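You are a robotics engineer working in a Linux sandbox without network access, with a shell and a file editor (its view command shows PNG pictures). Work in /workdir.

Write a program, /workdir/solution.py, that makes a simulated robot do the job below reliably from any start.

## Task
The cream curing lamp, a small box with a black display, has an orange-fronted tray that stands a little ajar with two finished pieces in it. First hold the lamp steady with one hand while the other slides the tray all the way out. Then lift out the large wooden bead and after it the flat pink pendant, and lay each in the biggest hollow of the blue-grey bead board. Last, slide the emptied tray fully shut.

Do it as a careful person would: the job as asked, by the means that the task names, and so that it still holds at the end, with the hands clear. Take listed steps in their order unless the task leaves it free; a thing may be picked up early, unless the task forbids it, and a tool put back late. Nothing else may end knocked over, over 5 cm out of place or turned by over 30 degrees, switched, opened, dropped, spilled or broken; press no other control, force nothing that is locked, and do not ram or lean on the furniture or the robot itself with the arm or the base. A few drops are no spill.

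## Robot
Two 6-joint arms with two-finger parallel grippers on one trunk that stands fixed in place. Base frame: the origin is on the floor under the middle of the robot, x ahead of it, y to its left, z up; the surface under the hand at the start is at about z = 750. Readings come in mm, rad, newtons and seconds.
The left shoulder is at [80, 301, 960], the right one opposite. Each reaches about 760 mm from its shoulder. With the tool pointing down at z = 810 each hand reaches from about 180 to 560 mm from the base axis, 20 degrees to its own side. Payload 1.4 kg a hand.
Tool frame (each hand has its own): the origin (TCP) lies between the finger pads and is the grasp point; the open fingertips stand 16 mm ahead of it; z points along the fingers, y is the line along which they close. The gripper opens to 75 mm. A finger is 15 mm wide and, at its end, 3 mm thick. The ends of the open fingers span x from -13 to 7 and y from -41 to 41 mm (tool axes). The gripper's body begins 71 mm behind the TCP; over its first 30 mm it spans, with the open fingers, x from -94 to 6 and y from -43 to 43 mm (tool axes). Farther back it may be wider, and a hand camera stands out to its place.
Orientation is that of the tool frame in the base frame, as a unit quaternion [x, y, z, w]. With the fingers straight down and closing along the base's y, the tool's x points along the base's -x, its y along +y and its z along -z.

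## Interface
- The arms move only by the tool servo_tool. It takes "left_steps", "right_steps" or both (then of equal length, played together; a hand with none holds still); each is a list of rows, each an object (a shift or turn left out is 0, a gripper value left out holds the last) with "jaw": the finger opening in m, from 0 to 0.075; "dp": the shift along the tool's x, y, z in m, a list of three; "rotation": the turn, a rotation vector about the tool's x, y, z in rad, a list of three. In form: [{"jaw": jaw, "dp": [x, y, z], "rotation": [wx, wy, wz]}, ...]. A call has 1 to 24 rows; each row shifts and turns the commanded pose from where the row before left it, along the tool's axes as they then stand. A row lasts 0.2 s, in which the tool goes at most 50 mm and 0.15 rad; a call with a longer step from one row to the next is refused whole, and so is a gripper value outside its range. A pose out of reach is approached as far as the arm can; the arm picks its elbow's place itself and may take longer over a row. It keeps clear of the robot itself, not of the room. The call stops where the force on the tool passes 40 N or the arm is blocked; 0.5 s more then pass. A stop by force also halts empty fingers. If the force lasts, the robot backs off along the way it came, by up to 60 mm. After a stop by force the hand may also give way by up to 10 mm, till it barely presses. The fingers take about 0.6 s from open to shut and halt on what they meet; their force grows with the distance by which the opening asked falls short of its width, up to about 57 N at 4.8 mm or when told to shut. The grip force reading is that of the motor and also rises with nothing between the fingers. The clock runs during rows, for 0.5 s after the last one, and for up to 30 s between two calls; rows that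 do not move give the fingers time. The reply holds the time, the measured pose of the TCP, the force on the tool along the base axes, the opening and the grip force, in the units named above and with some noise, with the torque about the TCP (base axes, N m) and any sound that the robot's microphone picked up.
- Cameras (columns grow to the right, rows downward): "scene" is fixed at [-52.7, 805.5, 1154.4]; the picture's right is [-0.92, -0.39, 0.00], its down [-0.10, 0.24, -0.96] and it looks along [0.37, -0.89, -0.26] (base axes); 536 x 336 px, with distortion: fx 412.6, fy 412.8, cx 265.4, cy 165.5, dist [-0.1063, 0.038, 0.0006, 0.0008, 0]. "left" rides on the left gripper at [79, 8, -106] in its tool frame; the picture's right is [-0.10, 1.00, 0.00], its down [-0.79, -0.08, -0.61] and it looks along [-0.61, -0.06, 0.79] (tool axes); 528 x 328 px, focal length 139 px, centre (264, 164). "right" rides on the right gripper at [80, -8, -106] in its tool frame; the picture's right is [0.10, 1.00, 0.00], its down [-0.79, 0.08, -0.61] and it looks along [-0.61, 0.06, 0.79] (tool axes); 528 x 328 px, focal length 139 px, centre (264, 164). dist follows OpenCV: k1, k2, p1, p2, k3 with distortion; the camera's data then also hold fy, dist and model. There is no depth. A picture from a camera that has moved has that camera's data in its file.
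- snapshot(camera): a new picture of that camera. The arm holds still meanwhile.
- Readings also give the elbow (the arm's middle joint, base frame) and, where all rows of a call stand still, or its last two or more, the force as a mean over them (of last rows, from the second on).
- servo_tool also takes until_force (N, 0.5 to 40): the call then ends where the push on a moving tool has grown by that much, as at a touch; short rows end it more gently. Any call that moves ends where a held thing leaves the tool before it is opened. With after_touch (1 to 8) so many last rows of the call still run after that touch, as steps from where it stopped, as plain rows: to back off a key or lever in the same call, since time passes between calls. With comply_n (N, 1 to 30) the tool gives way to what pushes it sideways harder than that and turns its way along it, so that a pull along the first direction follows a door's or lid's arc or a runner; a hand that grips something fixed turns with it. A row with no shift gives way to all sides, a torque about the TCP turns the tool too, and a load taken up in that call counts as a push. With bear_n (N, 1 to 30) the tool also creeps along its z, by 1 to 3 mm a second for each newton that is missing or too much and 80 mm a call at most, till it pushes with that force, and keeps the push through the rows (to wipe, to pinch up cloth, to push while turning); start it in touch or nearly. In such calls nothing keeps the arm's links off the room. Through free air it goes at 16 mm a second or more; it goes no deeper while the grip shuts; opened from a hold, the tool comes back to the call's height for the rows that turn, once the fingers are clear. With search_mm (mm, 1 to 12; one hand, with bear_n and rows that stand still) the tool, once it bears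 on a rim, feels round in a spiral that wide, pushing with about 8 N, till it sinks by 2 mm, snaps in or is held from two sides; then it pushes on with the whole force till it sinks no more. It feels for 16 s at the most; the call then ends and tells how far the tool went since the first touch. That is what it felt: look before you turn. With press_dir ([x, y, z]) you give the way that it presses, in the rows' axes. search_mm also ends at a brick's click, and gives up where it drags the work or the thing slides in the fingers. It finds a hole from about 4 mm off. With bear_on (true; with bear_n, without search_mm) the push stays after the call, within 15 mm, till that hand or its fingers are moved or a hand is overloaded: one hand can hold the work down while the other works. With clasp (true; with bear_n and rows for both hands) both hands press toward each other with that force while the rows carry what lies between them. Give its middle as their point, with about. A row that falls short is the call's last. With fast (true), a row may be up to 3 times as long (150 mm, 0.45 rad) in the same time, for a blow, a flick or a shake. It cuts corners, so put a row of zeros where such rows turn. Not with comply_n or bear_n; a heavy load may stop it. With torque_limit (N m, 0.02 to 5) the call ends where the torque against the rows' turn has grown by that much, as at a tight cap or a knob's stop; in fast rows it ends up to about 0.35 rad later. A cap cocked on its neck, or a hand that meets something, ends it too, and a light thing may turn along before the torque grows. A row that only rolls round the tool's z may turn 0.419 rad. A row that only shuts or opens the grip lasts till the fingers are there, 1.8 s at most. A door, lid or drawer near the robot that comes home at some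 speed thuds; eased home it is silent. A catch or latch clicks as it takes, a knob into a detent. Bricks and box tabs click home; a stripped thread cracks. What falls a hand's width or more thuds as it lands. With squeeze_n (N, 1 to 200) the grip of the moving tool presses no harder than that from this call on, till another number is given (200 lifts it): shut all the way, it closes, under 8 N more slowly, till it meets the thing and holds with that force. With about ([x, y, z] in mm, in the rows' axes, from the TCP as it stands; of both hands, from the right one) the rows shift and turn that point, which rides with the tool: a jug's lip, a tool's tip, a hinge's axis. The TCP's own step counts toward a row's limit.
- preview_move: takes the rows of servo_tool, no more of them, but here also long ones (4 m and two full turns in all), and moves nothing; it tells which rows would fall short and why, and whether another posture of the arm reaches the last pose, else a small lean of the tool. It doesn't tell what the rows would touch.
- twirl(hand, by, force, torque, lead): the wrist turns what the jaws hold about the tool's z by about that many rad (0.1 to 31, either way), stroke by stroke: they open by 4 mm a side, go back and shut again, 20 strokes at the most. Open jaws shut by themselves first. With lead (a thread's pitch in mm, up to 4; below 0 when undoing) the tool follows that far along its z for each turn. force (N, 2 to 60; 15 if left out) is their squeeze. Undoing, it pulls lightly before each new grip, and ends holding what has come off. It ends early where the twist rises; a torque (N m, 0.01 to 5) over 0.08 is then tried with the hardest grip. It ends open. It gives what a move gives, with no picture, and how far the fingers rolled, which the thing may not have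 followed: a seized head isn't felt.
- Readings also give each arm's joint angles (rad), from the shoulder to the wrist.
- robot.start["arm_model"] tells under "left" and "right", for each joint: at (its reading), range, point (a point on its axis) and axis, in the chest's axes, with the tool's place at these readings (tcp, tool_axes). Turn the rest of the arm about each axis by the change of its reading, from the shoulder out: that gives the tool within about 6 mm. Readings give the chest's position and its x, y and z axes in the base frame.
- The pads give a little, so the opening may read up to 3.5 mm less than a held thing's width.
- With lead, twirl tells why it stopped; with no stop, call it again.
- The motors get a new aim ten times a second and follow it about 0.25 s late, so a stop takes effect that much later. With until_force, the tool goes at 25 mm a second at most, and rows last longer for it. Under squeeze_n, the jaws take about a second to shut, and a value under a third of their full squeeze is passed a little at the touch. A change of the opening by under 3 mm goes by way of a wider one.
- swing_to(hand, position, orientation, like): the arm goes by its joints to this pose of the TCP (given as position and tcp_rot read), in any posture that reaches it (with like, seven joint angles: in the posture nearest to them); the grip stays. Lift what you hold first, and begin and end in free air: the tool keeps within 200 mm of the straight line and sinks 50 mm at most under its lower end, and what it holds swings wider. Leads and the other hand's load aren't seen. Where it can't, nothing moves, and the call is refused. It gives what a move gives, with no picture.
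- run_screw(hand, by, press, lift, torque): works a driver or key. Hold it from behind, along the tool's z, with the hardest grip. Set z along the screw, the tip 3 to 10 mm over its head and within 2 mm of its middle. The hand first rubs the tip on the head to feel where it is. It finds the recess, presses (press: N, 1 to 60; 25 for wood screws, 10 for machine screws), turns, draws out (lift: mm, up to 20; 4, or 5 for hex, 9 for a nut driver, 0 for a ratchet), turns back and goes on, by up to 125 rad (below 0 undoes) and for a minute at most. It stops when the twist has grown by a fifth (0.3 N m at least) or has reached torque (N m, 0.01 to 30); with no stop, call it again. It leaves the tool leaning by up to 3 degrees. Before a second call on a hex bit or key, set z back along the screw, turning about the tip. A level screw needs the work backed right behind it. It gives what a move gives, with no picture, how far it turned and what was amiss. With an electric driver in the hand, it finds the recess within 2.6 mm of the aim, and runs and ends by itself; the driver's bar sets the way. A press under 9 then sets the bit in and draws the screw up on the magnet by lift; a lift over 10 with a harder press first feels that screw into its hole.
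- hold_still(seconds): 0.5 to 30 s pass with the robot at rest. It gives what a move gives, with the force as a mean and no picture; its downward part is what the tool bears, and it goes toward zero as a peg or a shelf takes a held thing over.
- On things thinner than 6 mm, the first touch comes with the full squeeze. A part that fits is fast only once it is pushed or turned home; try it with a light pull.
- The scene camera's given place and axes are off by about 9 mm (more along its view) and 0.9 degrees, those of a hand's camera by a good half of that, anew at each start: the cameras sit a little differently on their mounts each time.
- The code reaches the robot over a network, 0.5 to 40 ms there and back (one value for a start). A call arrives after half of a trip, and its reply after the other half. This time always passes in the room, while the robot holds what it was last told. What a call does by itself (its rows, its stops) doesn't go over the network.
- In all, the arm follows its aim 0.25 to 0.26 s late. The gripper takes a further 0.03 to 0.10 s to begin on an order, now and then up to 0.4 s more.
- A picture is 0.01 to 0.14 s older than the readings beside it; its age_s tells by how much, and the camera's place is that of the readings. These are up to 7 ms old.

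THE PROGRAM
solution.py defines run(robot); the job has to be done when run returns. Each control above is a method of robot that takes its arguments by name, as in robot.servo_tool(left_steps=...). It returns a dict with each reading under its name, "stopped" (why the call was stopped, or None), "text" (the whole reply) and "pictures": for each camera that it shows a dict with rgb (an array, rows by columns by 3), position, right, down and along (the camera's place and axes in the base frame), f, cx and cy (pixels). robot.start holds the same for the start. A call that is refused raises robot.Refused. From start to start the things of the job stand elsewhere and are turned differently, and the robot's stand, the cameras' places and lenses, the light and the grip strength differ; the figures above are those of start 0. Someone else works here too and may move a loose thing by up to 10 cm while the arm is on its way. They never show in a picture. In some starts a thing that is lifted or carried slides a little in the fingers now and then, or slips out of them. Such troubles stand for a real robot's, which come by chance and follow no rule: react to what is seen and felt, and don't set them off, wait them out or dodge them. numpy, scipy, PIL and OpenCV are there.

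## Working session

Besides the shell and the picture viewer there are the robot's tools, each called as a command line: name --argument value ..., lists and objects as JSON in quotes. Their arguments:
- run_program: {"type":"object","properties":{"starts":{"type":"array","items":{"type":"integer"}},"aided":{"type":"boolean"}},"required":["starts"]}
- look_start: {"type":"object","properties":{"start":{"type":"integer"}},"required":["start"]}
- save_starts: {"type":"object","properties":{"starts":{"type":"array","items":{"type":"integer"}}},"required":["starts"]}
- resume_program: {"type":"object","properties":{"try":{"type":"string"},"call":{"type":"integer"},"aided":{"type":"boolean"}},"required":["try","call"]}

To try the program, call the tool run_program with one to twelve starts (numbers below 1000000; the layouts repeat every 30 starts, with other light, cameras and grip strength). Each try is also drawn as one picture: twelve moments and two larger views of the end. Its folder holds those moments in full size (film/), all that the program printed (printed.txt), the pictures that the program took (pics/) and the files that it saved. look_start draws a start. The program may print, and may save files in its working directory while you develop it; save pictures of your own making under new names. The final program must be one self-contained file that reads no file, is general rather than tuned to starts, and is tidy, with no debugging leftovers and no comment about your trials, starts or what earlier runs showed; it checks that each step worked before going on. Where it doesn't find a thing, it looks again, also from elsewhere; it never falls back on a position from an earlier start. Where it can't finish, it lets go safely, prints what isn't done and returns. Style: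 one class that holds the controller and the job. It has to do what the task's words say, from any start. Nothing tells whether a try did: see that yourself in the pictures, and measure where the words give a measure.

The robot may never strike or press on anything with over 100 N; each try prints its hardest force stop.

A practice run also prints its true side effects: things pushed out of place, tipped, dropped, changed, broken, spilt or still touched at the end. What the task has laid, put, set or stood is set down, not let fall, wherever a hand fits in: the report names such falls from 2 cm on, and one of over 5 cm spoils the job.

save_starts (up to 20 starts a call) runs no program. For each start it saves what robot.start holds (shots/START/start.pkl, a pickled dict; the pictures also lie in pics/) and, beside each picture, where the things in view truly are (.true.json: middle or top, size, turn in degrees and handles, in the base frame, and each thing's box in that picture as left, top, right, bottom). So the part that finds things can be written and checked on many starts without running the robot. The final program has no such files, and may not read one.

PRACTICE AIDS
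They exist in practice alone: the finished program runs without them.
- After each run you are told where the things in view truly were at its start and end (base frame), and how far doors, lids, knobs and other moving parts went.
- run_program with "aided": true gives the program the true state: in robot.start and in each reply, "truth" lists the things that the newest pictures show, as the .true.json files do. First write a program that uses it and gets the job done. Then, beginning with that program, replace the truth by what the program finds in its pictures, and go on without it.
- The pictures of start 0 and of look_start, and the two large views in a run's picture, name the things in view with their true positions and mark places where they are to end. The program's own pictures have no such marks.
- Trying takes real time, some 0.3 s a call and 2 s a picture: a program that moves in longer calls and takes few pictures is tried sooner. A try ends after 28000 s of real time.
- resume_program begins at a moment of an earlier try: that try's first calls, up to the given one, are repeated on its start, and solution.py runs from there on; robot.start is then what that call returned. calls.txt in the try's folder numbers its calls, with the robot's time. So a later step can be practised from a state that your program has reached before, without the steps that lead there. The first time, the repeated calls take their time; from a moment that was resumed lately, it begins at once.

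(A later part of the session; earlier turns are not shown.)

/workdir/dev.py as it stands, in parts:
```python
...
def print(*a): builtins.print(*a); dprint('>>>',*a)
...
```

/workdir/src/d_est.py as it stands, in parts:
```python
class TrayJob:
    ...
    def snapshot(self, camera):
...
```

```bash
cd /workdir && cat > solution.py <<'E'
import numpy as np
from scipy.spatial.transform import Rotation
def run(robot):
    R=Rotation.from_quat(robot.start['right_tcp_rot']).as_matrix() if 'right_tcp_rot' in robot.start else Rotation.from_quat(robot.hold_still(seconds=0.5)['right_tcp_rot']).as_matrix()
    d=R.T@np.array([-0.70,-0.71,0])*6/3000
    r=robot.servo_tool(right_steps=[{'dp':d.tolist()}]*3); print(r['right_position'],r['right_contact_force'])
    for i in range(12):
        r=robot.hold_still(seconds=10)
        print(r['time_s'],r['right_position'],r['right_contact_force'],[(t['centre'],t.get('tilt')) for t in robot.snapshot(camera='left')['truth'] if 'plug' in t['name'] or t['name']=='uv resin lamp'][:2])
E
grep -n "def joint_lags" -A16 src/b_geom.py
```

```text
125:def joint_lags(arm, q):
126-    """By how much the joints trail their command: by friction, either way, and by the arm's weight."""
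127-    reach = np.linalg.norm(forward(arm, q)[0][:2, 3] - arm.base)
128-    drag = np.array([0.2, 0.15 + reach / 900, 0.05 + reach / 1600, 0.2, 0.25, 0.25])
129-    sag = np.array([0.0, 0.0, -reach / 2500, 0.0, 0.0, 0.0])
130-    return drag * DEG, sag * DEG
131-
132-
133-def joint_errors(arm, q):
134-    """Covariance of errors of the joints that turn the tool by some degrees, yet shift it by millimetres only."""
135-    tool, points, axes = forward(arm, q)
136-    shifts = np.cross(axes, tool[:3, 3] - points) / 7.0
137-    return np.linalg.inv(shifts @ shifts.T + np.eye(6) / (2 * DEG) ** 2)
138-
139-
140-def eased(steps):
141-    """Shares of a way of so many steps that set off and arrive slowly."""
```

resume_program --try "052_start327" --call 24 --aided true

```text
start 327: the program ran to its end; ended at 192 s after 25 calls; force stops 0; side effects: uv lamp plug tipped; uv lamp is still touched; picture: runs/062_start327/film.png
truly, at the start (base frame, mm): uv resin lamp middle [322.0, -11.0, 790.0], turned 153.0 degrees; uv lamp tray middle [341.0, 27.0, 768.0], slid to 20.0 (shut 0.0, open 95.0); large wooden bead middle [361.0, 17.0, 771.0], turned 153.0 degrees; near bead board big well top [274.0, -395.0, 754.0], turned -180.0 degrees; resin pendant middle [325.0, 29.0, 766.0], turned 153.0 degrees; uv lamp start key middle [300.0, 34.0, 829.0], slid to -0.0 (shut 0.0, open 2.0); uv resin lamp plug middle [281.0, -137.0, 771.0], turned -134.0 degrees; uv resin lamp cord middle [303.0, -133.0, 770.0]; white triangle scoop middle [368.0, -307.0, 770.0], turned 26.0 degrees; near bead board middle [274.0, -350.0, 757.0], turned -180.0 degrees; clear elastic spool middle [175.0, -332.0, 770.0], turned 180.0 degrees; metal bangle middle [555.0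, -117.0, 753.0], turned -135.0 degrees; resin pendant middle [613.0, -41.0, 752.0], turned -105.0 degrees; cleaner start key middle [660.0, -224.0, 801.0], slid to -0.0 (shut 0.0, open 2.0)
truly, at the end (base frame, mm): uv resin lamp middle [322.0, -10.0, 790.0], turned 153.0 degrees; uv lamp tray middle [342.0, 27.0, 768.0], slid to 20.2 (shut 0.0, open 95.0); large wooden bead middle [361.0, 17.0, 771.0], turned 153.0 degrees; near bead board big well top [274.0, -395.0, 754.0], turned -180.0 degrees; resin pendant middle [326.0, 30.0, 766.0], turned 153.0 degrees; uv lamp start key middle [301.0, 35.0, 829.0], slid to -0.0 (shut 0.0, open 2.0); uv resin lamp plug middle [286.0, -100.0, 774.0], turned 132.0 degrees; uv resin lamp cord middle [303.0, -135.0, 763.0]; white triangle scoop middle [368.0, -307.0, 770.0], turned 26.0 degrees; metal bangle middle [555.0, -117.0, 753.0], turned -135.0 degrees; resin pendant middle [613.0, -41.0, 752.0], turned -105.0 degrees; clear elastic cord middle [168.0, -309.0, 766.0]; near bead board middle [274.0, -350.0, 757.0], turned -180.0 degrees; resin pendant middle [645.0, -24.0, 752.0], turned -130.0 degrees; clear elastic spool middle [175.0, -332.0, 770.0], turned 180.0 degrees; cleaner start key middle [660.0, -224.0, 801.0], slid to -0.0 (shut 0.0, open 2.0)
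truly, parts that move: uv lamp tray slides from 0 (shut) to 95 (open) mm: 20 at the start, 20 to 20.2 on the way, 20.2 at the end; uv lamp start key slides from 0 (shut) to 2 (open) mm: -0 at the start, -0 to -0 on the way, -0 at the end; cleaner start key slides from 0 (shut) to 2 (open) mm: -0 at the start, -0 to -0 on the way, -0 at the end
[282.4, -36.0, 848.7] [-1.9, -0.5, 10.0]
75.2 [282.5, -36.1, 848.7] [-1.1, -1.3, 10.0] [([322.0, -11.0, 790.0], 0), ([281.0, -137.0, 771.0], 1)]
85.8 [282.6, -36.1, 848.7] [-1.7, -0.5, 9.7] [([322.0, -11.0, 790.0], 0), ([281.0, -137.0, 771.0], 1)]
96.4 [282.6, -36.1, 848.7] [-1.7, -1.3, 9.3] [([322.0, -11.0, 790.0], 0), ([281.0, -137.0, 771.0], 1)]
106.9 [282.7, -36.1, 848.7] [-1.7, -0.5, 9.8] [([322.0, -11.0, 790.0], 0), ([281.0, -137.0, 771.0], 1)]
117.5 [282.7, -36.0, 848.7] [-2.2, -0.7, 9.6] [([322.0, -10.0, 790.0], 0), ([286.0, -100.0, 774.0], 172)]
128.1 [282.7, -36.0, 848.7] [-1.8, -1.4, 9.4] [([322.0, -10.0, 790.0], 0), ([286.0, -100.0, 774.0], 172)]
138.7 [282.7, -35.9, 848.7] [-2.9, -1.1, 8.8] [([322.0, -10.0, 790.0], 0), ([286.0, -100.0, 774.0], 172)]
149.2 [282.8, -35.9, 848.6] [-2.2, -0.7, 9.5] [([322.0, -10.0, 790.0], 0), ([286.0, -100.0, 774.0], 172)]
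159.8 [282.8, -35.8, 848.6] [-3.3, -2.0, 9.4] [([322.0, -10.0, 790.0], 0), ([286.0, -100.0, 774.0], 172)]
170.4 [282.8, -35.8, 848.6] [-1.9, -1.0, 9.3] [([322.0, -10.0, 790.0], 0), ([286.0, -100.0, 774.0], 172)]
180.9 [282.9, -35.7, 848.6] [-2.8, -2.0, 7.9] [([322.0, -10.0, 790.0], 0), ([286.0, -100.0, 774.0], 172)]
191.5 [282.9, -35.7, 848.6] [-1.7, -0.9, 9.2] [([322.0, -10.0, 790.0], 0), ([286.0, -100.0, 774.0], 172)]
```

```bash
cd /workdir && cp final_v1.py solution.py && cmp solution.py runs/060_start330/solution.py && echo restored
```

```text
restored
```

run_program --starts '[340,341,342,343,344,345,346,347,348,349]'

```text
start 340: the program ran to its end; ended at 299 s after 144 calls; force stops 0; side effects: none; picture: runs/063_start340/film.png
truly, at the start (base frame, mm): uv resin lamp middle [416.0, -58.0, 790.0], turned -123.0 degrees; uv lamp tray middle [381.0, -35.0, 768.0], slid to 20.0 (shut 0.0, open 95.0); large wooden bead middle [393.0, -17.0, 771.0], turned -123.0 degrees; near bead board big well top [298.0, -399.0, 754.0], turned 36.0 degrees; resin pendant middle [377.0, -50.0, 766.0], turned -123.0 degrees; uv lamp start key middle [369.0, -75.0, 829.0], slid to -0.0 (shut 0.0, open 2.0); uv resin lamp cord middle [541.0, -57.0, 779.0]; clear elastic spool middle [415.0, -392.0, 770.0], turned 36.0 degrees; near bead board middle [325.0, -435.0, 757.0], turned 36.0 degrees; uv resin lamp plug middle [608.0, -84.0, 771.0], turned -135.0 degrees; white triangle scoop middle [273.0, -525.0, 770.0], turned -118.0 degrees; metal bangle middle [626.0, -187.0, 753.0], turned -135.0 degrees; resin pendant middle [684.0, -112.0, 752.0], turned -105.0 degrees; hair claw jaw middle [213.0, -602.0, 767.0], turned to -0.0 degrees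 (shut 0.0, open 38.0); resin pendant middle [716.0, -95.0, 752.0], turned -130.0 degrees; pouch drawstring middle [282.0, -611.0, 753.0]
truly, at the end (base frame, mm): uv resin lamp middle [416.0, -58.0, 790.0], turned -123.0 degrees; uv lamp tray middle [397.0, -46.0, 768.0], slid to -0.0 (shut 0.0, open 95.0); large wooden bead middle [318.0, -389.0, 761.0], turned -147.0 degrees; near bead board big well top [298.0, -399.0, 754.0], turned 36.0 degrees; resin pendant middle [282.0, -410.0, 756.0], turned 141.0 degrees; near bead board middle [325.0, -435.0, 757.0], turned 36.0 degrees; white triangle scoop middle [273.0, -525.0, 770.0], turned -118.0 degrees; clear elastic spool middle [415.0, -392.0, 770.0], turned 36.0 degrees; hair claw jaw middle [213.0, -602.0, 767.0], turned to -0.0 degrees (shut 0.0, open 38.0); orange segment hair claw middle [215.0, -601.0, 757.0], turned -135.0 degrees; cotton drawstring pouch middle [214.0, -614.0, 752.0], its own corners [[204.0, -537.0, 756.0], [136.0, -608.0, 756.0], [215.0, -687.0, 750.0], [281.0, -627.0, 752.0]], 100% lying open; lid middle [92.0, -693.0, 815.0], turned -135.0 degrees; pouch drawstring middle [195.0, -684.0, 752.0]; jar of blue pony beads middle [92.0, -693.0, 784.0], turned -135.0 degrees; uv lamp start key middle [369.0, -75.0, 829.0], slid to -0.0 (shut 0.0, open 2.0); lid middle [39.0, -746.0, 815.0], turned -135.0 degrees
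truly, parts that move: uv lamp tray slides from 0 (shut) to 95 (open) mm: 20 at the start, -0 to 95 on the way, -0 at the end; uv lamp start key slides from 0 (shut) to 2 (open) mm: -0 at the start, -0 to -0 on the way, -0 at the end; hair claw jaw turns from 0 (shut) to 38 (open) degrees: -0 at the start, -0 to -0 on the way, -0 at the end; tweezer arm turns from 0 (shut) to 8 (open) degrees: -0 at the start, -0 to -0 on the way, -0 at the end; cleaner start key slides from 0 (shut) to 2 (open) mm: -0 at the start, -0 to -0 on the way, -0 at the end; cleaner lid turns from 0 (shut) to 102 (open) degrees: -0 at the start, -0 to -0 on the way, -0 at the end; dial turns from 0 (shut) to 355 (open) degrees: 0 at the start, 0 to 0 on the way, 0 at the end
The job is done.

start 341: the program ran to its end; ended at 275 s after 139 calls; force stops 0; side effects: none; picture: runs/063_start341/film.png
truly, at the start (base frame, mm): uv resin lamp middle [300.0, 155.0, 790.0], turned -13.0 degrees; uv lamp tray middle [290.0, 114.0, 768.0], slid to 20.0 (shut 0.0, open 95.0); large wooden bead middle [269.0, 119.0, 771.0], turned -13.0 degrees; near bead board big well top [507.0, -82.0, 754.0], turned -14.0 degrees; resin pendant middle [306.0, 116.0, 766.0], turned -13.0 degrees; uv lamp start key middle [332.0, 117.0, 829.0], slid to -0.0 (shut 0.0, open 2.0); white triangle scoop middle [395.0, -144.0, 770.0], turned -167.0 degrees; near bead board middle [497.0, -125.0, 757.0], turned -14.0 degrees; uv resin lamp cord middle [322.0, 261.0, 771.0]; uv resin lamp plug middle [440.0, 270.0, 771.0], turned -90.0 degrees; clear elastic spool middle [588.0, -166.0, 770.0], turned -14.0 degrees; metal bangle middle [525.0, 210.0, 753.0], turned -90.0 degrees;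 resin pendant middle [513.0, 304.0, 752.0], turned -60.0 degrees; hair claw jaw middle [526.0, -376.0, 767.0], turned to -0.0 degrees (shut 0.0, open 38.0); resin pendant middle [523.0, 339.0, 752.0], turned -85.0 degrees; orange segment hair claw middle [527.0, -373.0, 757.0], turned -90.0 degrees
truly, at the end (base frame, mm): uv resin lamp middle [300.0, 155.0, 790.0], turned -13.0 degrees; uv lamp tray middle [295.0, 133.0, 768.0], slid to -0.0 (shut 0.0, open 95.0); large wooden bead middle [486.0, -79.0, 761.0], turned -158.0 degrees; near bead board big well top [507.0, -82.0, 754.0], turned -14.0 degrees; resin pendant middle [527.0, -87.0, 756.0], turned -55.0 degrees; uv resin lamp cord middle [322.0, 261.0, 771.0]; uv resin lamp plug middle [440.0, 270.0, 771.0], turned -90.0 degrees; lid middle [505.0, -525.0, 815.0], turned -90.0 degrees; jar of blue pony beads middle [505.0, -525.0, 784.0], turned -90.0 degrees; uv lamp start key middle [332.0, 116.0, 829.0], slid to -0.0 (shut 0.0, open 2.0); lid middle [505.0, -600.0, 815.0], turned -90.0 degrees; hair claw jaw middle [526.0, -376.0, 767.0], turned to -0.0 degrees (shut 0.0, open 38.0); resin pendant middle [523.0, 339.0, 752.0], turned -85.0 degrees; resin pendant middle [513.0, 304.0, 752.0], turned -60.0 degrees; orange segment hair claw middle [527.0, -373.0, 757.0], turned -90.0 degrees; cotton drawstring pouch middle [535.0, -383.0, 752.0], its own corners [[474.0, -336.0, 756.0], [476.0, -434.0, 756.0], [587.0, -434.0, 750.0], [592.0, -345.0, 752.0]], 100% lying open
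truly, parts that move: uv lamp tray slides from 0 (shut) to 95 (open) mm: 20 at the start, -0 to 95 on the way, -0 at the end; uv lamp start key slides from 0 (shut) to 2 (open) mm: -0 at the start, -0 to -0 on the way, -0 at the end; hair claw jaw turns from 0 (shut) to 38 (open) degrees: -0 at the start, -0 to -0 on the way, -0 at the end; dial turns from 0 (shut) to 355 (open) degrees: 0 at the start, 0 to 0 on the way, 0 at the end; cleaner start key slides from 0 (shut) to 2 (open) mm: -0 at the start, -0 to -0 on the way, -0 at the end; cleaner lid turns from 0 (shut) to 102 (open) degrees: -0 at the start, -0 to -0 on the way, -0 at the end; tweezer arm turns from 0 (shut) to 8 (open) degrees: -0 at the start, -0 to -0 on the way, -0 at the end
The job is done.

start 342: the program ran to its end; ended at 463 s after 231 calls; force stops 0; side effects: none; picture: runs/063_start342/film.png
truly, at the start (base frame, mm): uv resin lamp middle [586.0, 96.0, 790.0], turned -151.0 degrees; uv lamp tray middle [566.0, 132.0, 768.0], slid to 20.0 (shut 0.0, open 95.0); large wooden bead middle [585.0, 143.0, 771.0], turned -151.0 degrees; near bead board big well top [573.0, -206.0, 754.0], turned -39.0 degrees; resin pendant middle [555.0, 121.0, 766.0], turned -151.0 degrees; white triangle scoop middle [445.0, -213.0, 770.0], turned 167.0 degrees; uv lamp start key middle [537.0, 103.0, 829.0], slid to -0.0 (shut 0.0, open 2.0); near bead board middle [545.0, -240.0, 757.0], turned -39.0 degrees; hair claw jaw middle [425.0, -390.0, 767.0], turned to -0.0 degrees (shut 0.0, open 38.0); orange segment hair claw middle [427.0, -389.0, 757.0], turned -135.0 degrees; cotton drawstring pouch middle [426.0, -402.0, 752.0], its own corners [[416.0, -325.0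, 756.0], [348.0, -396.0, 756.0], [427.0, -475.0, 750.0], [494.0, -415.0, 752.0]], 100% lying open; lid middle [304.0, -481.0, 815.0], turned -135.0 degrees; clear elastic spool middle [609.0, -317.0, 770.0], turned -40.0 degrees; jar of blue pony beads middle [304.0, -481.0, 784.0], turned -135.0 degrees; pouch drawstring middle [407.0, -472.0, 752.0]
truly, at the end (base frame, mm): uv resin lamp middle [586.0, 96.0, 790.0], turned -151.0 degrees; uv lamp tray middle [576.0, 115.0, 768.0], slid to -0.0 (shut 0.0, open 95.0); large wooden bead middle [555.0, -195.0, 761.0], turned 118.0 degrees; near bead board big well top [573.0, -206.0, 754.0], turned -39.0 degrees; resin pendant middle [586.0, -222.0, 756.0], turned -118.0 degrees; lid middle [304.0, -481.0, 815.0], turned -135.0 degrees; lid middle [251.0, -534.0, 815.0], turned -135.0 degrees; jar of blue pony beads middle [304.0, -481.0, 784.0], turned -135.0 degrees; jar of lilac round beads middle [251.0, -534.0, 784.0], turned -135.0 degrees; teaspoon middle [318.0, -551.0, 757.0], turned -131.0 degrees; hair claw jaw middle [425.0, -390.0, 767.0], turned to -0.0 degrees (shut 0.0, open 38.0); cotton drawstring pouch middle [426.0, -402.0, 752.0], its own corners [[416.0, -325.0, 756.0], [348.0, -396.0, 756.0], [427.0, -475.0, 750.0], [494.0, -415.0, 752.0]], 100% lying open; orange segment hair claw middle [427.0, -389.0, 757.0], turned -135.0 degrees; pouch drawstring middle [494.0, -399.0, 753.0]; kitchen scale middle [184.0, -700.0, 759.0], turned -135.0 degrees; white triangle scoop middle [445.0, -213.0, 770.0], turned 167.0 degrees
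truly, parts that move: uv lamp tray slides from 0 (shut) to 95 (open) mm: 20 at the start, -0 to 95 on the way, -0 at the end; uv lamp start key slides from 0 (shut) to 2 (open) mm: -0 at the start, -0 to -0 on the way, -0 at the end; hair claw jaw turns from 0 (shut) to 38 (open) degrees: -0 at the start, -0 to -0 on the way, -0 at the end; tweezer arm turns from 0 (shut) to 8 (open) degrees: -0 at the start, -0 to -0 on the way, -0 at the end; cleaner start key slides from 0 (shut) to 2 (open) mm: -0 at the start, -0 to -0 on the way, -0 at the end
Trouble: the bead is no longer where it was.
The job is done.

start 343: the program ran to its end; ended at 1063 s after 469 calls; force stops 0; side effects: wood bead on the floor; wood bead was dropped, not set down; large wooden bead was let fall 72 cm into its place; picture: runs/063_start343/film.png
truly, at the start (base frame, mm): uv resin lamp middle [386.0, 127.0, 790.0], turned 141.0 degrees; uv lamp tray middle [412.0, 160.0, 768.0], slid to 20.0 (shut 0.0, open 95.0); large wooden bead middle [429.0, 146.0, 771.0], turned 141.0 degrees; near bead board big well top [559.0, -220.0, 754.0], turned 175.0 degrees; resin pendant middle [397.0, 165.0, 766.0], turned 141.0 degrees; uv lamp start key middle [373.0, 175.0, 829.0], slid to -0.0 (shut 0.0, open 2.0); uv resin lamp plug middle [385.0, -9.0, 771.0], turned -90.0 degrees; uv resin lamp cord middle [398.0, 9.0, 772.0]; clear elastic spool middle [467.0, -149.0, 770.0], turned 175.0 degrees; near bead board middle [563.0, -175.0, 757.0], turned 175.0 degrees; resin pendant middle [613.0, 255.0, 752.0], turned -60.0 degrees; metal bangle middle [625.0, 160.0, 753.0], turned -90.0 degrees; resin pendant middle [623.0, 289.0, 752.0], turned -85.0 degrees
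truly, at the end (base frame, mm): uv resin lamp middle [386.0, 127.0, 790.0], turned 141.0 degrees; uv lamp tray middle [459.0, 219.0, 768.0], slid to 95.0 (shut 0.0, open 95.0); near bead board big well top [559.0, -220.0, 754.0], turned 175.0 degrees; resin pendant middle [444.0, 224.0, 766.0], turned 141.0 degrees; uv lamp start key middle [373.0, 176.0, 829.0], slid to -0.0 (shut 0.0, open 2.0); clear elastic spool middle [467.0, -149.0, 770.0], turned 175.0 degrees; lid middle [605.0, -575.0, 815.0], turned -90.0 degrees; resin pendant middle [623.0, 289.0, 752.0], turned -85.0 degrees; resin pendant middle [613.0, 255.0, 752.0], turned -60.0 degrees; hair claw jaw middle [626.0, -426.0, 767.0], turned to -0.0 degrees (shut 0.0, open 38.0); jar of blue pony beads middle [605.0, -575.0, 784.0], turned -90.0 degrees
truly, parts that move: uv lamp tray slides from 0 (shut) to 95 (open) mm: 20 at the start, 20 to 95 on the way, 95 at the end; uv lamp start key slides from 0 (shut) to 2 (open) mm: -0 at the start, -0 to -0 on the way, -0 at the end; dial turns from 0 (shut) to 355 (open) degrees: 0 at the start, 0 to 0 on the way, 0 at the end; hair claw jaw turns from 0 (shut) to 38 (open) degrees: -0 at the start, -0 to -0 on the way, -0 at the end; cleaner start key slides from 0 (shut) to 2 (open) mm: -0 at the start, -0 to -0 on the way, -0 at the end; cleaner lid turns from 0 (shut) to 102 (open) degrees: -0 at the start, -0 to -0 on the way, -0 at the end
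Trouble: the bead was not found.
Trouble: the bead was not found.
Trouble: the bead was not found.
Trouble: the bead was not found.
Trouble: the bead was not found.
Trouble: the bead was not found.
Trouble: the bead was not found.
Trouble: the bead was not found.
Trouble: the bead was not found.
Trouble: the bead was not found.
Trouble: the bead was not found.
Not done: lay the bead in the big hollow; lay the pendant in the big hollow; shut the tray; see that the bead still lies in the big hollow; see that the pendant still lies in the big hollow.

start 344: the program ran to its end; ended at 358 s after 169 calls; force stops 0; side effects: none; picture: runs/063_start344/film.png
truly, at the start (base frame, mm): uv resin lamp middle [536.0, 115.0, 790.0], turned -59.0 degrees; uv lamp tray middle [499.0, 93.0, 768.0], slid to 20.0 (shut 0.0, open 95.0); large wooden bead middle [488.0, 112.0, 771.0], turned -59.0 degrees; near bead board big well top [630.0, -165.0, 754.0], turned -126.0 degrees; resin pendant middle [511.0, 83.0, 766.0], turned -59.0 degrees; uv lamp start key middle [530.0, 65.0, 829.0], slid to -0.0 (shut 0.0, open 2.0); clear elastic spool middle [521.0, -207.0, 770.0], turned -126.0 degrees; hair claw jaw middle [425.0, -320.0, 767.0], turned to -0.0 degrees (shut 0.0, open 38.0); lid middle [304.0, -410.0, 815.0], turned -135.0 degrees; uv resin lamp cord middle [619.0, 151.0, 769.0]; orange segment hair claw middle [427.0, -318.0, 757.0], turned -135.0 degrees; uv resin lamp plug middle [632.0, 140.0, 771.0], turned -138.0 degrees; cotton drawstring pouch middle [426.0, -331.0, 752.0], its own corners [[416.0, -254.0, 756.0], [348.0, -325.0, 756.0], [427.0, -404.0, 750.0], [493.0, -344.0, 752.0]], 100% lying open; jar of blue pony beads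 middle [304.0, -410.0, 784.0], turned -135.0 degrees; near bead board middle [594.0, -139.0, 757.0], turned -126.0 degrees; white triangle scoop middle [615.0, -37.0, 770.0], turned 80.0 degrees
truly, at the end (base frame, mm): uv resin lamp middle [536.0, 115.0, 790.0], turned -59.0 degrees; uv lamp tray middle [517.0, 103.0, 768.0], slid to -0.0 (shut 0.0, open 95.0); large wooden bead middle [613.0, -189.0, 761.0], turned -113.0 degrees; near bead board big well top [630.0, -165.0, 754.0], turned -126.0 degrees; resin pendant middle [638.0, -154.0, 756.0], turned -76.0 degrees; lid middle [251.0, -463.0, 815.0], turned -135.0 degrees; lid middle [304.0, -410.0, 815.0], turned -135.0 degrees; jar of lilac round beads middle [251.0, -463.0, 784.0], turned -135.0 degrees; jar of blue pony beads middle [304.0, -410.0, 784.0], turned -135.0 degrees; teaspoon middle [318.0, -481.0, 757.0], turned -131.0 degrees; kitchen scale middle [184.0, -629.0, 759.0], turned -135.0 degrees; kitchen scale tare button middle [84.0, -607.0, 769.0], slid to -0.0 (shut 0.0, open 2.0); hair claw jaw middle [425.0, -320.0, 767.0], turned to -0.0 degrees (shut 0.0, open 38.0); cotton drawstring pouch middle [426.0, -331.0, 752.0], its own corners [[416.0, -254.0, 756.0], [348.0, -325.0, 756.0], [427.0, -404.0, 750.0], [493.0, -344.0, 752.0]], 100% lying open; orange segment hair claw middle [427.0, -318.0, 757.0], turned -135.0 degrees; jade bead strand middle [431.0, -616.0, 760.0]
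truly, parts that move: uv lamp tray slides from 0 (shut) to 95 (open) mm: 20 at the start, -0 to 95 on the way, -0 at the end; uv lamp start key slides from 0 (shut) to 2 (open) mm: -0 at the start, -0 to -0 on the way, -0 at the end; hair claw jaw turns from 0 (shut) to 38 (open) degrees: -0 at the start, -0 to -0 on the way, -0 at the end; tweezer arm turns from 0 (shut) to 8 (open) degrees: -0 at the start, -0 to -0 on the way, -0 at the end; kitchen scale tare button slides from 0 (shut) to 2 (open) mm: -0 at the start, -0 to -0 on the way, -0 at the end
Trouble: the left arm could not follow its way.
The job is done.

start 345: the program ran to its end; ended at 629 s after 329 calls; force stops 0; side effects: none; picture: runs/063_start345/film.png
truly, at the start (base frame, mm): uv resin lamp middle [288.0, 51.0, 790.0], turned 173.0 degrees; uv lamp tray middle [293.0, 93.0, 768.0], slid to 20.1 (shut 0.0, open 95.0); large wooden bead middle [315.0, 90.0, 771.0], turned 172.0 degrees; near bead board big well top [457.0, -191.0, 754.0], turned -173.0 degrees; resin pendant middle [278.0, 89.0, 766.0], turned 172.0 degrees; uv lamp start key middle [252.0, 86.0, 829.0], slid to -0.0 (shut 0.0, open 2.0); uv resin lamp plug middle [382.0, -6.0, 778.0], turned -103.0 degrees; clear elastic spool middle [352.0, -140.0, 770.0], turned -173.0 degrees; uv resin lamp cord middle [359.0, -25.0, 763.0]; near bead board middle [452.0, -146.0, 757.0], turned -173.0 degrees; metal bangle middle [525.0, 260.0, 753.0], turned -90.0 degrees; resin pendant middle [513.0, 354.0, 752.0], turned -60.0 degrees; resin pendant middle [523.0, 389.0, 752.0], turned -85.0 degrees; white triangle scoop middle [540.0, -92.0, 770.0], turned 33.0 degrees; cleaner start key middle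 [675.0, 258.0, 801.0], slid to -0.0 (shut 0.0, open 2.0); hair claw jaw middle [526.0, -326.0, 767.0], turned to -0.0 degrees (shut 0.0, open 38.0)
truly, at the end (base frame, mm): uv resin lamp middle [288.0, 51.0, 790.0], turned 173.0 degrees; uv lamp tray middle [303.0, 167.0, 768.0], slid to 95.0 (shut 0.0, open 95.0); large wooden bead middle [438.0, -195.0, 761.0], turned -158.0 degrees; near bead board big well top [457.0, -191.0, 754.0], turned -173.0 degrees; resin pendant middle [480.0, 31.0, 752.0], turned -78.0 degrees; lid middle [505.0, -475.0, 815.0], turned -90.0 degrees; lid middle [505.0, -550.0, 815.0], turned -90.0 degrees; jar of blue pony beads middle [505.0, -475.0, 784.0], turned -90.0 degrees; resin pendant middle [513.0, 354.0, 752.0], turned -60.0 degrees; jar of lilac round beads middle [505.0, -550.0, 784.0], turned -90.0 degrees; resin pendant middle [523.0, 389.0, 752.0], turned -85.0 degrees; hair claw jaw middle [526.0, -326.0, 767.0], turned to -0.0 degrees (shut 0.0, open 38.0); uv lamp start key middle [252.0, 86.0, 829.0], slid to -0.0 (shut 0.0, open 2.0); clear elastic spool middle [352.0, -140.0, 770.0], turned -173.0 degrees; orange segment hair claw middle [527.0, -323.0, 757.0], turned -90.0 degrees; cotton drawstring pouch middle [535.0, -333.0, 752.0], its own corners [[474.0, -286.0, 756.0], [476.0, -384.0, 756.0], [587.0, -384.0, 750.0], [592.0, -295.0, 752.0]], 100% lying open
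truly, parts that move: uv lamp tray slides from 0 (shut) to 95 (open) mm: 20.1 at the start, 20.1 to 95 on the way, 95 at the end; uv lamp start key slides from 0 (shut) to 2 (open) mm: -0 at the start, -0 to -0 on the way, -0 at the end; cleaner start key slides from 0 (shut) to 2 (open) mm: -0 at the start, -0 to -0 on the way, -0 at the end; hair claw jaw turns from 0 (shut) to 38 (open) degrees: -0 at the start, -0 to -0 on the way, -0 at the end; dial turns from 0 (shut) to 355 (open) degrees: 0 at the start, 0 to 0 on the way, 0 at the end; tweezer arm turns from 0 (shut) to 8 (open) degrees: -0 at the start, -0 to -0 on the way, -0 at the end
Trouble: the board is not to be seen where it was.
Trouble: the board is not to be seen where it was.
Trouble: the board is not to be seen where it was.
Trouble: the board is not to be seen where it was.
Trouble: the board is not to be seen where it was.
Trouble: the board is not to be seen where it was.
Trouble: the board is not to be seen where it was.
Trouble: the board is not to be seen where it was.
Trouble: the board is not to be seen where it was.
Trouble: the board is not to be seen where it was.
Trouble: the board is not to be seen where it was.
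Not done: lay the pendant in the big hollow; shut the tray; see that the bead still lies in the big hollow; see that the pendant still lies in the big hollow.

start 346: the program ran to its end; ended at 349 s after 170 calls; force stops 0; side effects: none; picture: runs/063_start346/film.png
truly, at the start (base frame, mm): uv resin lamp middle [569.0, 121.0, 790.0], turned -87.0 degrees; uv lamp tray middle [527.0, 119.0, 768.0], slid to 20.0 (shut 0.0, open 95.0); near bead board big well top [462.0, -266.0, 754.0], turned 129.0 degrees; resin pendant middle [533.0, 104.0, 766.0], turned -87.0 degrees; clear elastic spool middle [448.0, -150.0, 770.0], turned 129.0 degrees; near bead board middle [496.0, -237.0, 757.0], turned 129.0 degrees; hair claw jaw middle [425.0, -390.0, 767.0], turned to -0.0 degrees (shut 0.0, open 38.0); orange segment hair claw middle [427.0, -389.0, 757.0], turned -135.0 degrees; cotton drawstring pouch middle [426.0, -402.0, 752.0], its own corners [[416.0, -325.0, 756.0], [348.0, -396.0, 756.0], [427.0, -475.0, 750.0], [494.0, -415.0, 752.0]], 100% lying open; white triangle scoop middle [589.0, -283.0, 770.0], turned -24.0 degrees; lid middle [304.0, -481.0, 815.0], turned -135.0 degrees; pouch drawstring middle [494.0, -399.0, 753.0]; jar of blue pony beads middle [304.0, -481.0, 784.0], turned -135.0 degrees; pouch drawstring middle [407.0, -472.0, 752.0]
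truly, at the end (base frame, mm): uv resin lamp middle [569.0, 121.0, 790.0], turned -87.0 degrees; uv lamp tray middle [547.0, 120.0, 768.0], slid to -0.0 (shut 0.0, open 95.0); large wooden bead middle [447.0, -250.0, 761.0], turned -153.0 degrees; near bead board big well top [462.0, -266.0, 754.0], turned 129.0 degrees; resin pendant middle [474.0, -283.0, 756.0], turned -90.0 degrees; lid middle [304.0, -481.0, 815.0], turned -135.0 degrees; lid middle [251.0, -534.0, 815.0], turned -135.0 degrees; jar of blue pony beads middle [304.0, -481.0, 784.0], turned -135.0 degrees; jar of lilac round beads middle [251.0, -534.0, 784.0], turned -135.0 degrees; teaspoon middle [318.0, -551.0, 757.0], turned -131.0 degrees; hair claw jaw middle [425.0, -390.0, 767.0], turned to -0.0 degrees (shut 0.0, open 38.0); cotton drawstring pouch middle [426.0, -402.0, 752.0], its own corners [[416.0, -325.0, 756.0], [348.0, -396.0, 756.0], [427.0, -475.0, 750.0], [494.0, -415.0, 752.0]], 100% lying open; orange segment hair claw middle [427.0, -389.0, 757.0], turned -135.0 degrees; pouch drawstring middle [494.0, -399.0, 753.0]; kitchen scale middle [184.0, -700.0, 759.0], turned -135.0 degrees; kitchen scale tare button middle [84.0, -678.0, 769.0], slid to -0.0 (shut 0.0, open 2.0)
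truly, parts that move: uv lamp tray slides from 0 (shut) to 95 (open) mm: 20 at the start, -0 to 95 on the way, -0 at the end; hair claw jaw turns from 0 (shut) to 38 (open) degrees: -0 at the start, -0 to -0 on the way, -0 at the end; uv lamp start key slides from 0 (shut) to 2 (open) mm: -0 at the start, -0 to -0 on the way, -0 at the end; cleaner start key slides from 0 (shut) to 2 (open) mm: -0 at the start, -0 to -0 on the way, -0 at the end; kitchen scale tare button slides from 0 (shut) to 2 (open) mm: -0 at the start, -0 to -0 on the way, -0 at the end
The job is done.

start 347: the program ran to its end; ended at 471 s after 223 calls; force stops 0; side effects: none; picture: runs/063_start347/film.png
truly, at the start (base frame, mm): uv resin lamp middle [300.0, 28.0, 790.0], turned 134.0 degrees; uv lamp tray middle [330.0, 57.0, 768.0], slid to 20.0 (shut 0.0, open 95.0); large wooden bead middle [346.0, 41.0, 771.0], turned 134.0 degrees; near bead board big well top [572.0, -141.0, 754.0], turned -79.0 degrees; resin pendant middle [316.0, 64.0, 766.0], turned 134.0 degrees; uv resin lamp plug middle [290.0, -106.0, 771.0], turned -90.0 degrees; uv resin lamp cord middle [243.0, -74.0, 779.0]; uv lamp start key middle [294.0, 78.0, 829.0], slid to -0.0 (shut 0.0, open 2.0); white triangle scoop middle [468.0, -66.0, 770.0], turned 128.0 degrees; near bead board middle [528.0, -150.0, 757.0], turned -79.0 degrees; metal bangle middle [525.0, 210.0, 753.0], turned -90.0 degrees; clear elastic spool middle [530.0, -250.0, 770.0], turned -79.0 degrees; resin pendant middle [513.0, 304.0, 752.0], turned -60.0 degrees; resin pendant middle [523.0, 339.0, 752.0], turned -85.0 degrees; hair claw jaw middle [526.0, -376.0, 767.0], turned to -0.0 degrees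 (shut 0.0, open 38.0)
truly, at the end (base frame, mm): uv resin lamp middle [301.0, 27.0, 790.0], turned 134.0 degrees; uv lamp tray middle [316.0, 43.0, 768.0], slid to -0.0 (shut 0.0, open 95.0); large wooden bead middle [566.0, -124.0, 761.0], turned 34.0 degrees; near bead board big well top [572.0, -141.0, 754.0], turned -79.0 degrees; resin pendant middle [572.0, -158.0, 756.0], turned 36.0 degrees; lid middle [505.0, -525.0, 815.0], turned -90.0 degrees; jar of blue pony beads middle [505.0, -525.0, 784.0], turned -90.0 degrees; hair claw jaw middle [526.0, -376.0, 767.0], turned to -0.0 degrees (shut 0.0, open 38.0); lid middle [505.0, -600.0, 815.0], turned -90.0 degrees; orange segment hair claw middle [527.0, -373.0, 757.0], turned -90.0 degrees; cotton drawstring pouch middle [535.0, -383.0, 752.0], its own corners [[474.0, -336.0, 756.0], [476.0, -434.0, 756.0], [587.0, -434.0, 750.0], [592.0, -345.0, 752.0]], 100% lying open; jar of lilac round beads middle [505.0, -600.0, 784.0], turned -90.0 degrees; uv resin lamp plug middle [290.0, -106.0, 771.0], turned -90.0 degrees; resin pendant middle [523.0, 339.0, 752.0], turned -85.0 degrees; clear elastic spool middle [530.0, -250.0, 770.0], turned -79.0 degrees; resin pendant middle [513.0, 304.0, 752.0], turned -60.0 degrees
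truly, parts that move: uv lamp tray slides from 0 (shut) to 95 (open) mm: 20 at the start, -0 to 95 on the way, -0 at the end; uv lamp start key slides from 0 (shut) to 2 (open) mm: -0 at the start, -0 to -0 on the way, -0 at the end; hair claw jaw turns from 0 (shut) to 38 (open) degrees: -0 at the start, -0 to -0 on the way, -0 at the end; dial turns from 0 (shut) to 355 (open) degrees: 0 at the start, 0 to 0 on the way, 0 at the end; cleaner start key slides from 0 (shut) to 2 (open) mm: -0 at the start, -0 to -0 on the way, -0 at the end; tweezer arm turns from 0 (shut) to 8 (open) degrees: -0 at the start, -0 to -0 on the way, -0 at the end
Trouble: the right hand was stopped: stopped in row 4 (right hand): the held thing left the tool; the commanded pose is now the measured one.
Trouble: the pendant slipped out of the fingers.
Trouble: the right hand was stopped: stopped in row 3 (right hand): the held thing left the tool; the commanded pose is now the measured one.
Trouble: the pendant slipped out of the fingers.
The job is done.

start 348: the program ran to its end; ended at 355 s after 163 calls; force stops 0; side effects: none; picture: runs/063_start348/film.png
truly, at the start (base frame, mm): uv resin lamp middle [570.0, 93.0, 790.0], turned -77.0 degrees; uv lamp tray middle [529.0, 84.0, 768.0], slid to 20.0 (shut 0.0, open 95.0); large wooden bead middle [524.0, 106.0, 771.0], turned -77.0 degrees; near bead board big well top [412.0, -178.0, 754.0], turned 72.0 degrees; resin pendant middle [537.0, 71.0, 766.0], turned -77.0 degrees; clear elastic spool middle [503.0, -104.0, 770.0], turned 71.0 degrees; near bead board middle [455.0, -192.0, 757.0], turned 72.0 degrees; white triangle scoop middle [466.0, -294.0, 770.0], turned -82.0 degrees;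 hair claw jaw middle [354.0, -390.0, 767.0], turned to -0.0 degrees (shut 0.0, open 38.0); orange segment hair claw middle [356.0, -389.0, 757.0], turned -135.0 degrees; cotton drawstring pouch middle [355.0, -402.0, 752.0], its own corners [[345.0, -325.0, 756.0], [277.0, -396.0, 756.0], [356.0, -475.0, 750.0], [423.0, -415.0, 752.0]], 100% lying open; pouch drawstring middle [423.0, -399.0, 753.0]; lid middle [233.0, -481.0, 815.0], turned -135.0 degrees; uv resin lamp cord middle [664.0, 180.0, 769.0]; pouch drawstring middle [336.0, -472.0, 752.0]; jar of blue pony beads middle [233.0, -481.0, 784.0], turned -135.0 degrees
truly, at the end (base frame, mm): uv resin lamp middle [570.0, 93.0, 790.0], turned -77.0 degrees; uv lamp tray middle [549.0, 89.0, 768.0], slid to 0.0 (shut 0.0, open 95.0); large wooden bead middle [401.0, -198.0, 761.0], turned -166.0 degrees; near bead board big well top [412.0, -178.0, 754.0], turned 72.0 degrees; resin pendant middle [417.0, -160.0, 756.0], turned -97.0 degrees; lid middle [233.0, -481.0, 815.0], turned -135.0 degrees; lid middle [180.0, -534.0, 815.0], turned -135.0 degrees; jar of blue pony beads middle [233.0, -481.0, 784.0], turned -135.0 degrees; jar of lilac round beads middle [180.0, -534.0, 784.0], turned -135.0 degrees; hair claw jaw middle [354.0, -390.0, 767.0], turned to -0.0 degrees (shut 0.0, open 38.0); pouch drawstring middle [336.0, -472.0, 752.0]; cotton drawstring pouch middle [355.0, -402.0, 752.0], its own corners [[345.0, -325.0, 756.0], [277.0, -396.0, 756.0], [356.0, -475.0, 750.0], [423.0, -415.0, 752.0]], 100% lying open; orange segment hair claw middle [356.0, -389.0, 757.0], turned -135.0 degrees; teaspoon middle [247.0, -552.0, 757.0], turned -131.0 degrees; pouch drawstring middle [423.0, -399.0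, 753.0]; white triangle scoop middle [466.0, -294.0, 770.0], turned -82.0 degrees
truly, parts that move: uv lamp tray slides from 0 (shut) to 95 (open) mm: 20 at the start, -0 to 95 on the way, 0 at the end; hair claw jaw turns from 0 (shut) to 38 (open) degrees: -0 at the start, -0 to -0 on the way, -0 at the end; uv lamp start key slides from 0 (shut) to 2 (open) mm: -0 at the start, -0 to -0 on the way, -0 at the end; cleaner start key slides from 0 (shut) to 2 (open) mm: -0 at the start, -0 to -0 on the way, -0 at the end; cleaner lid turns from 0 (shut) to 102 (open) degrees: -0 at the start, -0 to -0 on the way, -0 at the end
The job is done.

start 349: the program ran to its end; ended at 344 s after 168 calls; force stops 0; side effects: none; picture: runs/063_start349/film.png
truly, at the start (base frame, mm): uv resin lamp middle [534.0, 114.0, 790.0], turned -89.0 degrees; uv lamp tray middle [492.0, 113.0, 768.0], slid to 20.0 (shut 0.0, open 95.0); large wooden bead middle [492.0, 135.0, 771.0], turned -89.0 degrees; near bead board big well top [458.0, -164.0, 754.0], turned 40.0 degrees; near bead board middle [487.0, -199.0, 757.0], turned 40.0 degrees; white triangle scoop middle [442.0, -292.0, 770.0], turned -114.0 degrees; clear elastic spool middle [574.0, -150.0, 770.0], turned 40.0 degrees; hair claw jaw middle [354.0, -390.0, 767.0], turned to -0.0 degrees (shut 0.0, open 38.0); orange segment hair claw middle [356.0, -389.0, 757.0], turned -135.0 degrees; cotton drawstring pouch middle [355.0, -402.0, 752.0], its own corners [[345.0, -325.0, 756.0], [277.0, -396.0, 756.0], [356.0, -475.0, 750.0], [423.0, -415.0, 752.0]], 100% lying open
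truly, at the end (base frame, mm): uv resin lamp middle [534.0, 114.0, 790.0], turned -89.0 degrees; uv lamp tray middle [512.0, 113.0, 768.0], slid to -0.0 (shut 0.0, open 95.0); large wooden bead middle [435.0, -186.0, 761.0], turned -179.0 degrees; near bead board big well top [458.0, -164.0, 754.0], turned 40.0 degrees; resin pendant middle [467.0, -165.0, 756.0], turned -97.0 degrees; lid middle [233.0, -481.0, 815.0], turned -135.0 degrees; lid middle [180.0, -534.0, 815.0], turned -135.0 degrees; jar of blue pony beads middle [233.0, -481.0, 784.0], turned -135.0 degrees; hair claw jaw middle [354.0, -390.0, 767.0], turned to -0.0 degrees (shut 0.0, open 38.0); jar of lilac round beads middle [180.0, -534.0, 784.0], turned -135.0 degrees; pouch drawstring middle [336.0, -472.0, 752.0]; cotton drawstring pouch middle [355.0, -402.0, 752.0], its own corners [[345.0, -325.0, 756.0], [277.0, -396.0, 756.0], [356.0, -475.0, 750.0], [423.0, -415.0, 752.0]], 100% lying open; teaspoon middle [247.0, -552.0, 757.0], turned -131.0 degrees; white triangle scoop middle [442.0, -292.0, 770.0], turned -114.0 degrees; ash pearl box middle [407.0, -636.0, 769.0], turned -134.0 degrees; jade bead strand middle [360.0, -686.0, 760.0]
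truly, parts that move: uv lamp tray slides from 0 (shut) to 95 (open) mm: 20 at the start, -0 to 95 on the way, -0 at the end; hair claw jaw turns from 0 (shut) to 38 (open) degrees: -0 at the start, -0 to -0 on the way, -0 at the end; uv lamp start key slides from 0 (shut) to 2 (open) mm: -0 at the start, -0 to -0 on the way, -0 at the end; tweezer arm turns from 0 (shut) to 8 (open) degrees: -0 at the start, -0 to -0 on the way, -0 at the end
The job is done.
```

```bash
cd /workdir; ls; ls runs | tail -20; ls runs/063_start343 runs/063_start343/pics | head -150; cat runs/063_start343/printed.txt
```

```text
__pycache__
ba.py
base.py
br.sh
cam.py
crop.py
dev.py
e1.py
e10.py
e11.py
e2.py
e3.py
e4.py
e5.py
e6.py
e7.py
e8.py
e9.py
ed.py
fake.py
fb.py
final.sh
final_v1.py
fit.py
fk.sh
g.py
kin.py
m1.py
m2.py
m3.py
m4.py
m5.py
mk.sh
mont.py
offline.py
pc.sh
pics
plot.py
probe1.py
res.sh
runs
sh.sh
shots
solution.py
src
src_bak1
src_bak2
src_bak3
src_bak4
src_bak5
src_bak6
src_bak7
src_bak8
src_bak9
start0
t.py
t1.py
t10.py
t11.py
t12.py
t13.py
t14.py
t15.py
t16.py
t17.py
t18.py
t19.py
t1b.py
t2.py
t20.py
t21.py
t22.py
t23.py
t24.py
t25.py
t26.py
t27.py
t28.py
t29.py
t3.py
t30.py
t31.py
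t32.py
t33.py
t34.py
t35.py
t36.py
t37.py
t38.py
t39.py
t4.py
t40.py
t41.py
t42.py
t43.py
t44.py
t45.py
t46.py
t47.py
t48.py
t49.py
t5.py
t50.py
t51.py
t52.py
t53.py
t54.py
t55.py
t56.py
t57.py
t58.py
t59.py
t6.py
t60.py
t61.py
t62.py
t63.py
t64.py
t65.py
t66.py
t67.py
t68.py
t69.py
t7.py
t70.py
t71.py
t72.py
t73.py
t74.py
t75.py
t76.py
t8.py
t9.py
tab.py
060_start332
060_start333
060_start334
060_start335
060_start336
060_start337
060_start338
060_start339
061_start327
062_start327
063_start340
063_start341
063_start342
063_start343
063_start344
063_start345
063_start346
063_start347
063_start348
063_start349
runs/063_start343:
calls.txt
film
film.png
pics
printed.txt
solution.py

runs/063_start343/pics:
000_left.json
000_left.png
000_right.json
000_right.png
000_scene.json
000_scene.png
008_right.json
008_right.png
012_right.json
012_right.png
017_left.json
017_left.png
019_left.json
019_left.png
025_right.json
025_right.png
033_left.json
033_left.png
035_left.json
035_left.png
054_left.json
054_left.png
058_left.json
058_left.png
061_left.json
061_left.png
064_left.json
064_left.png
068_right.json
068_right.png
072_left.json
072_left.png
075_left.json
075_left.png
091_left.json
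091_left.png
104_left.json
104_left.png
109_left.json
109_left.png
111_left.json
111_left.png
116_right.json
116_right.png
119_right.json
119_right.png
121_right.json
121_right.png
123_right.json
123_right.png
127_right.json
127_right.png
129_right.json
129_right.png
131_right.json
131_right.png
135_left.json
135_left.png
138_right.json
138_right.png
143_right.json
143_right.png
145_right.json
145_right.png
151_left.json
151_left.png
156_right.json
156_right.png
159_right.json
159_right.png
161_right.json
161_right.png
164_right.json
164_right.png
166_right.json
166_right.png
168_right.json
168_right.png
170_right.json
170_right.png
174_right.json
174_right.png
177_left.json
177_left.png
182_right.json
182_right.png
186_right.json
186_right.png
188_right.json
188_right.png
194_left.json
194_left.png
199_right.json
199_right.png
201_right.json
201_right.png
203_right.json
203_right.png
205_right.json
205_right.png
207_right.json
207_right.png
210_right.json
210_right.png
213_right.json
213_right.png
217_left.json
217_left.png
222_right.json
222_right.png
226_right.json
226_right.png
228_right.json
228_right.png
234_left.json
234_left.png
239_right.json
239_right.png
241_right.json
241_right.png
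244_right.json
244_right.png
246_right.json
246_right.png
248_right.json
248_right.png
251_right.json
251_right.png
254_right.json
254_right.png
258_left.json
258_left.png
261_right.json
261_right.png
265_right.json
265_right.png
267_right.json
267_right.png
274_left.json
274_left.png
278_right.json
Trouble: the bead was not found.
Trouble: the bead was not found.
Trouble: the bead was not found.
Trouble: the bead was not found.
Trouble: the bead was not found.
Trouble: the bead was not found.
Trouble: the bead was not found.
Trouble: the bead was not found.
Trouble: the bead was not found.
Trouble: the bead was not found.
Trouble: the bead was not found.
Not done: lay the bead in the big hollow; lay the pendant in the big hollow; shut the tray; see that the bead still lies in the big hollow; see that the pendant still lies in the big hollow.
```

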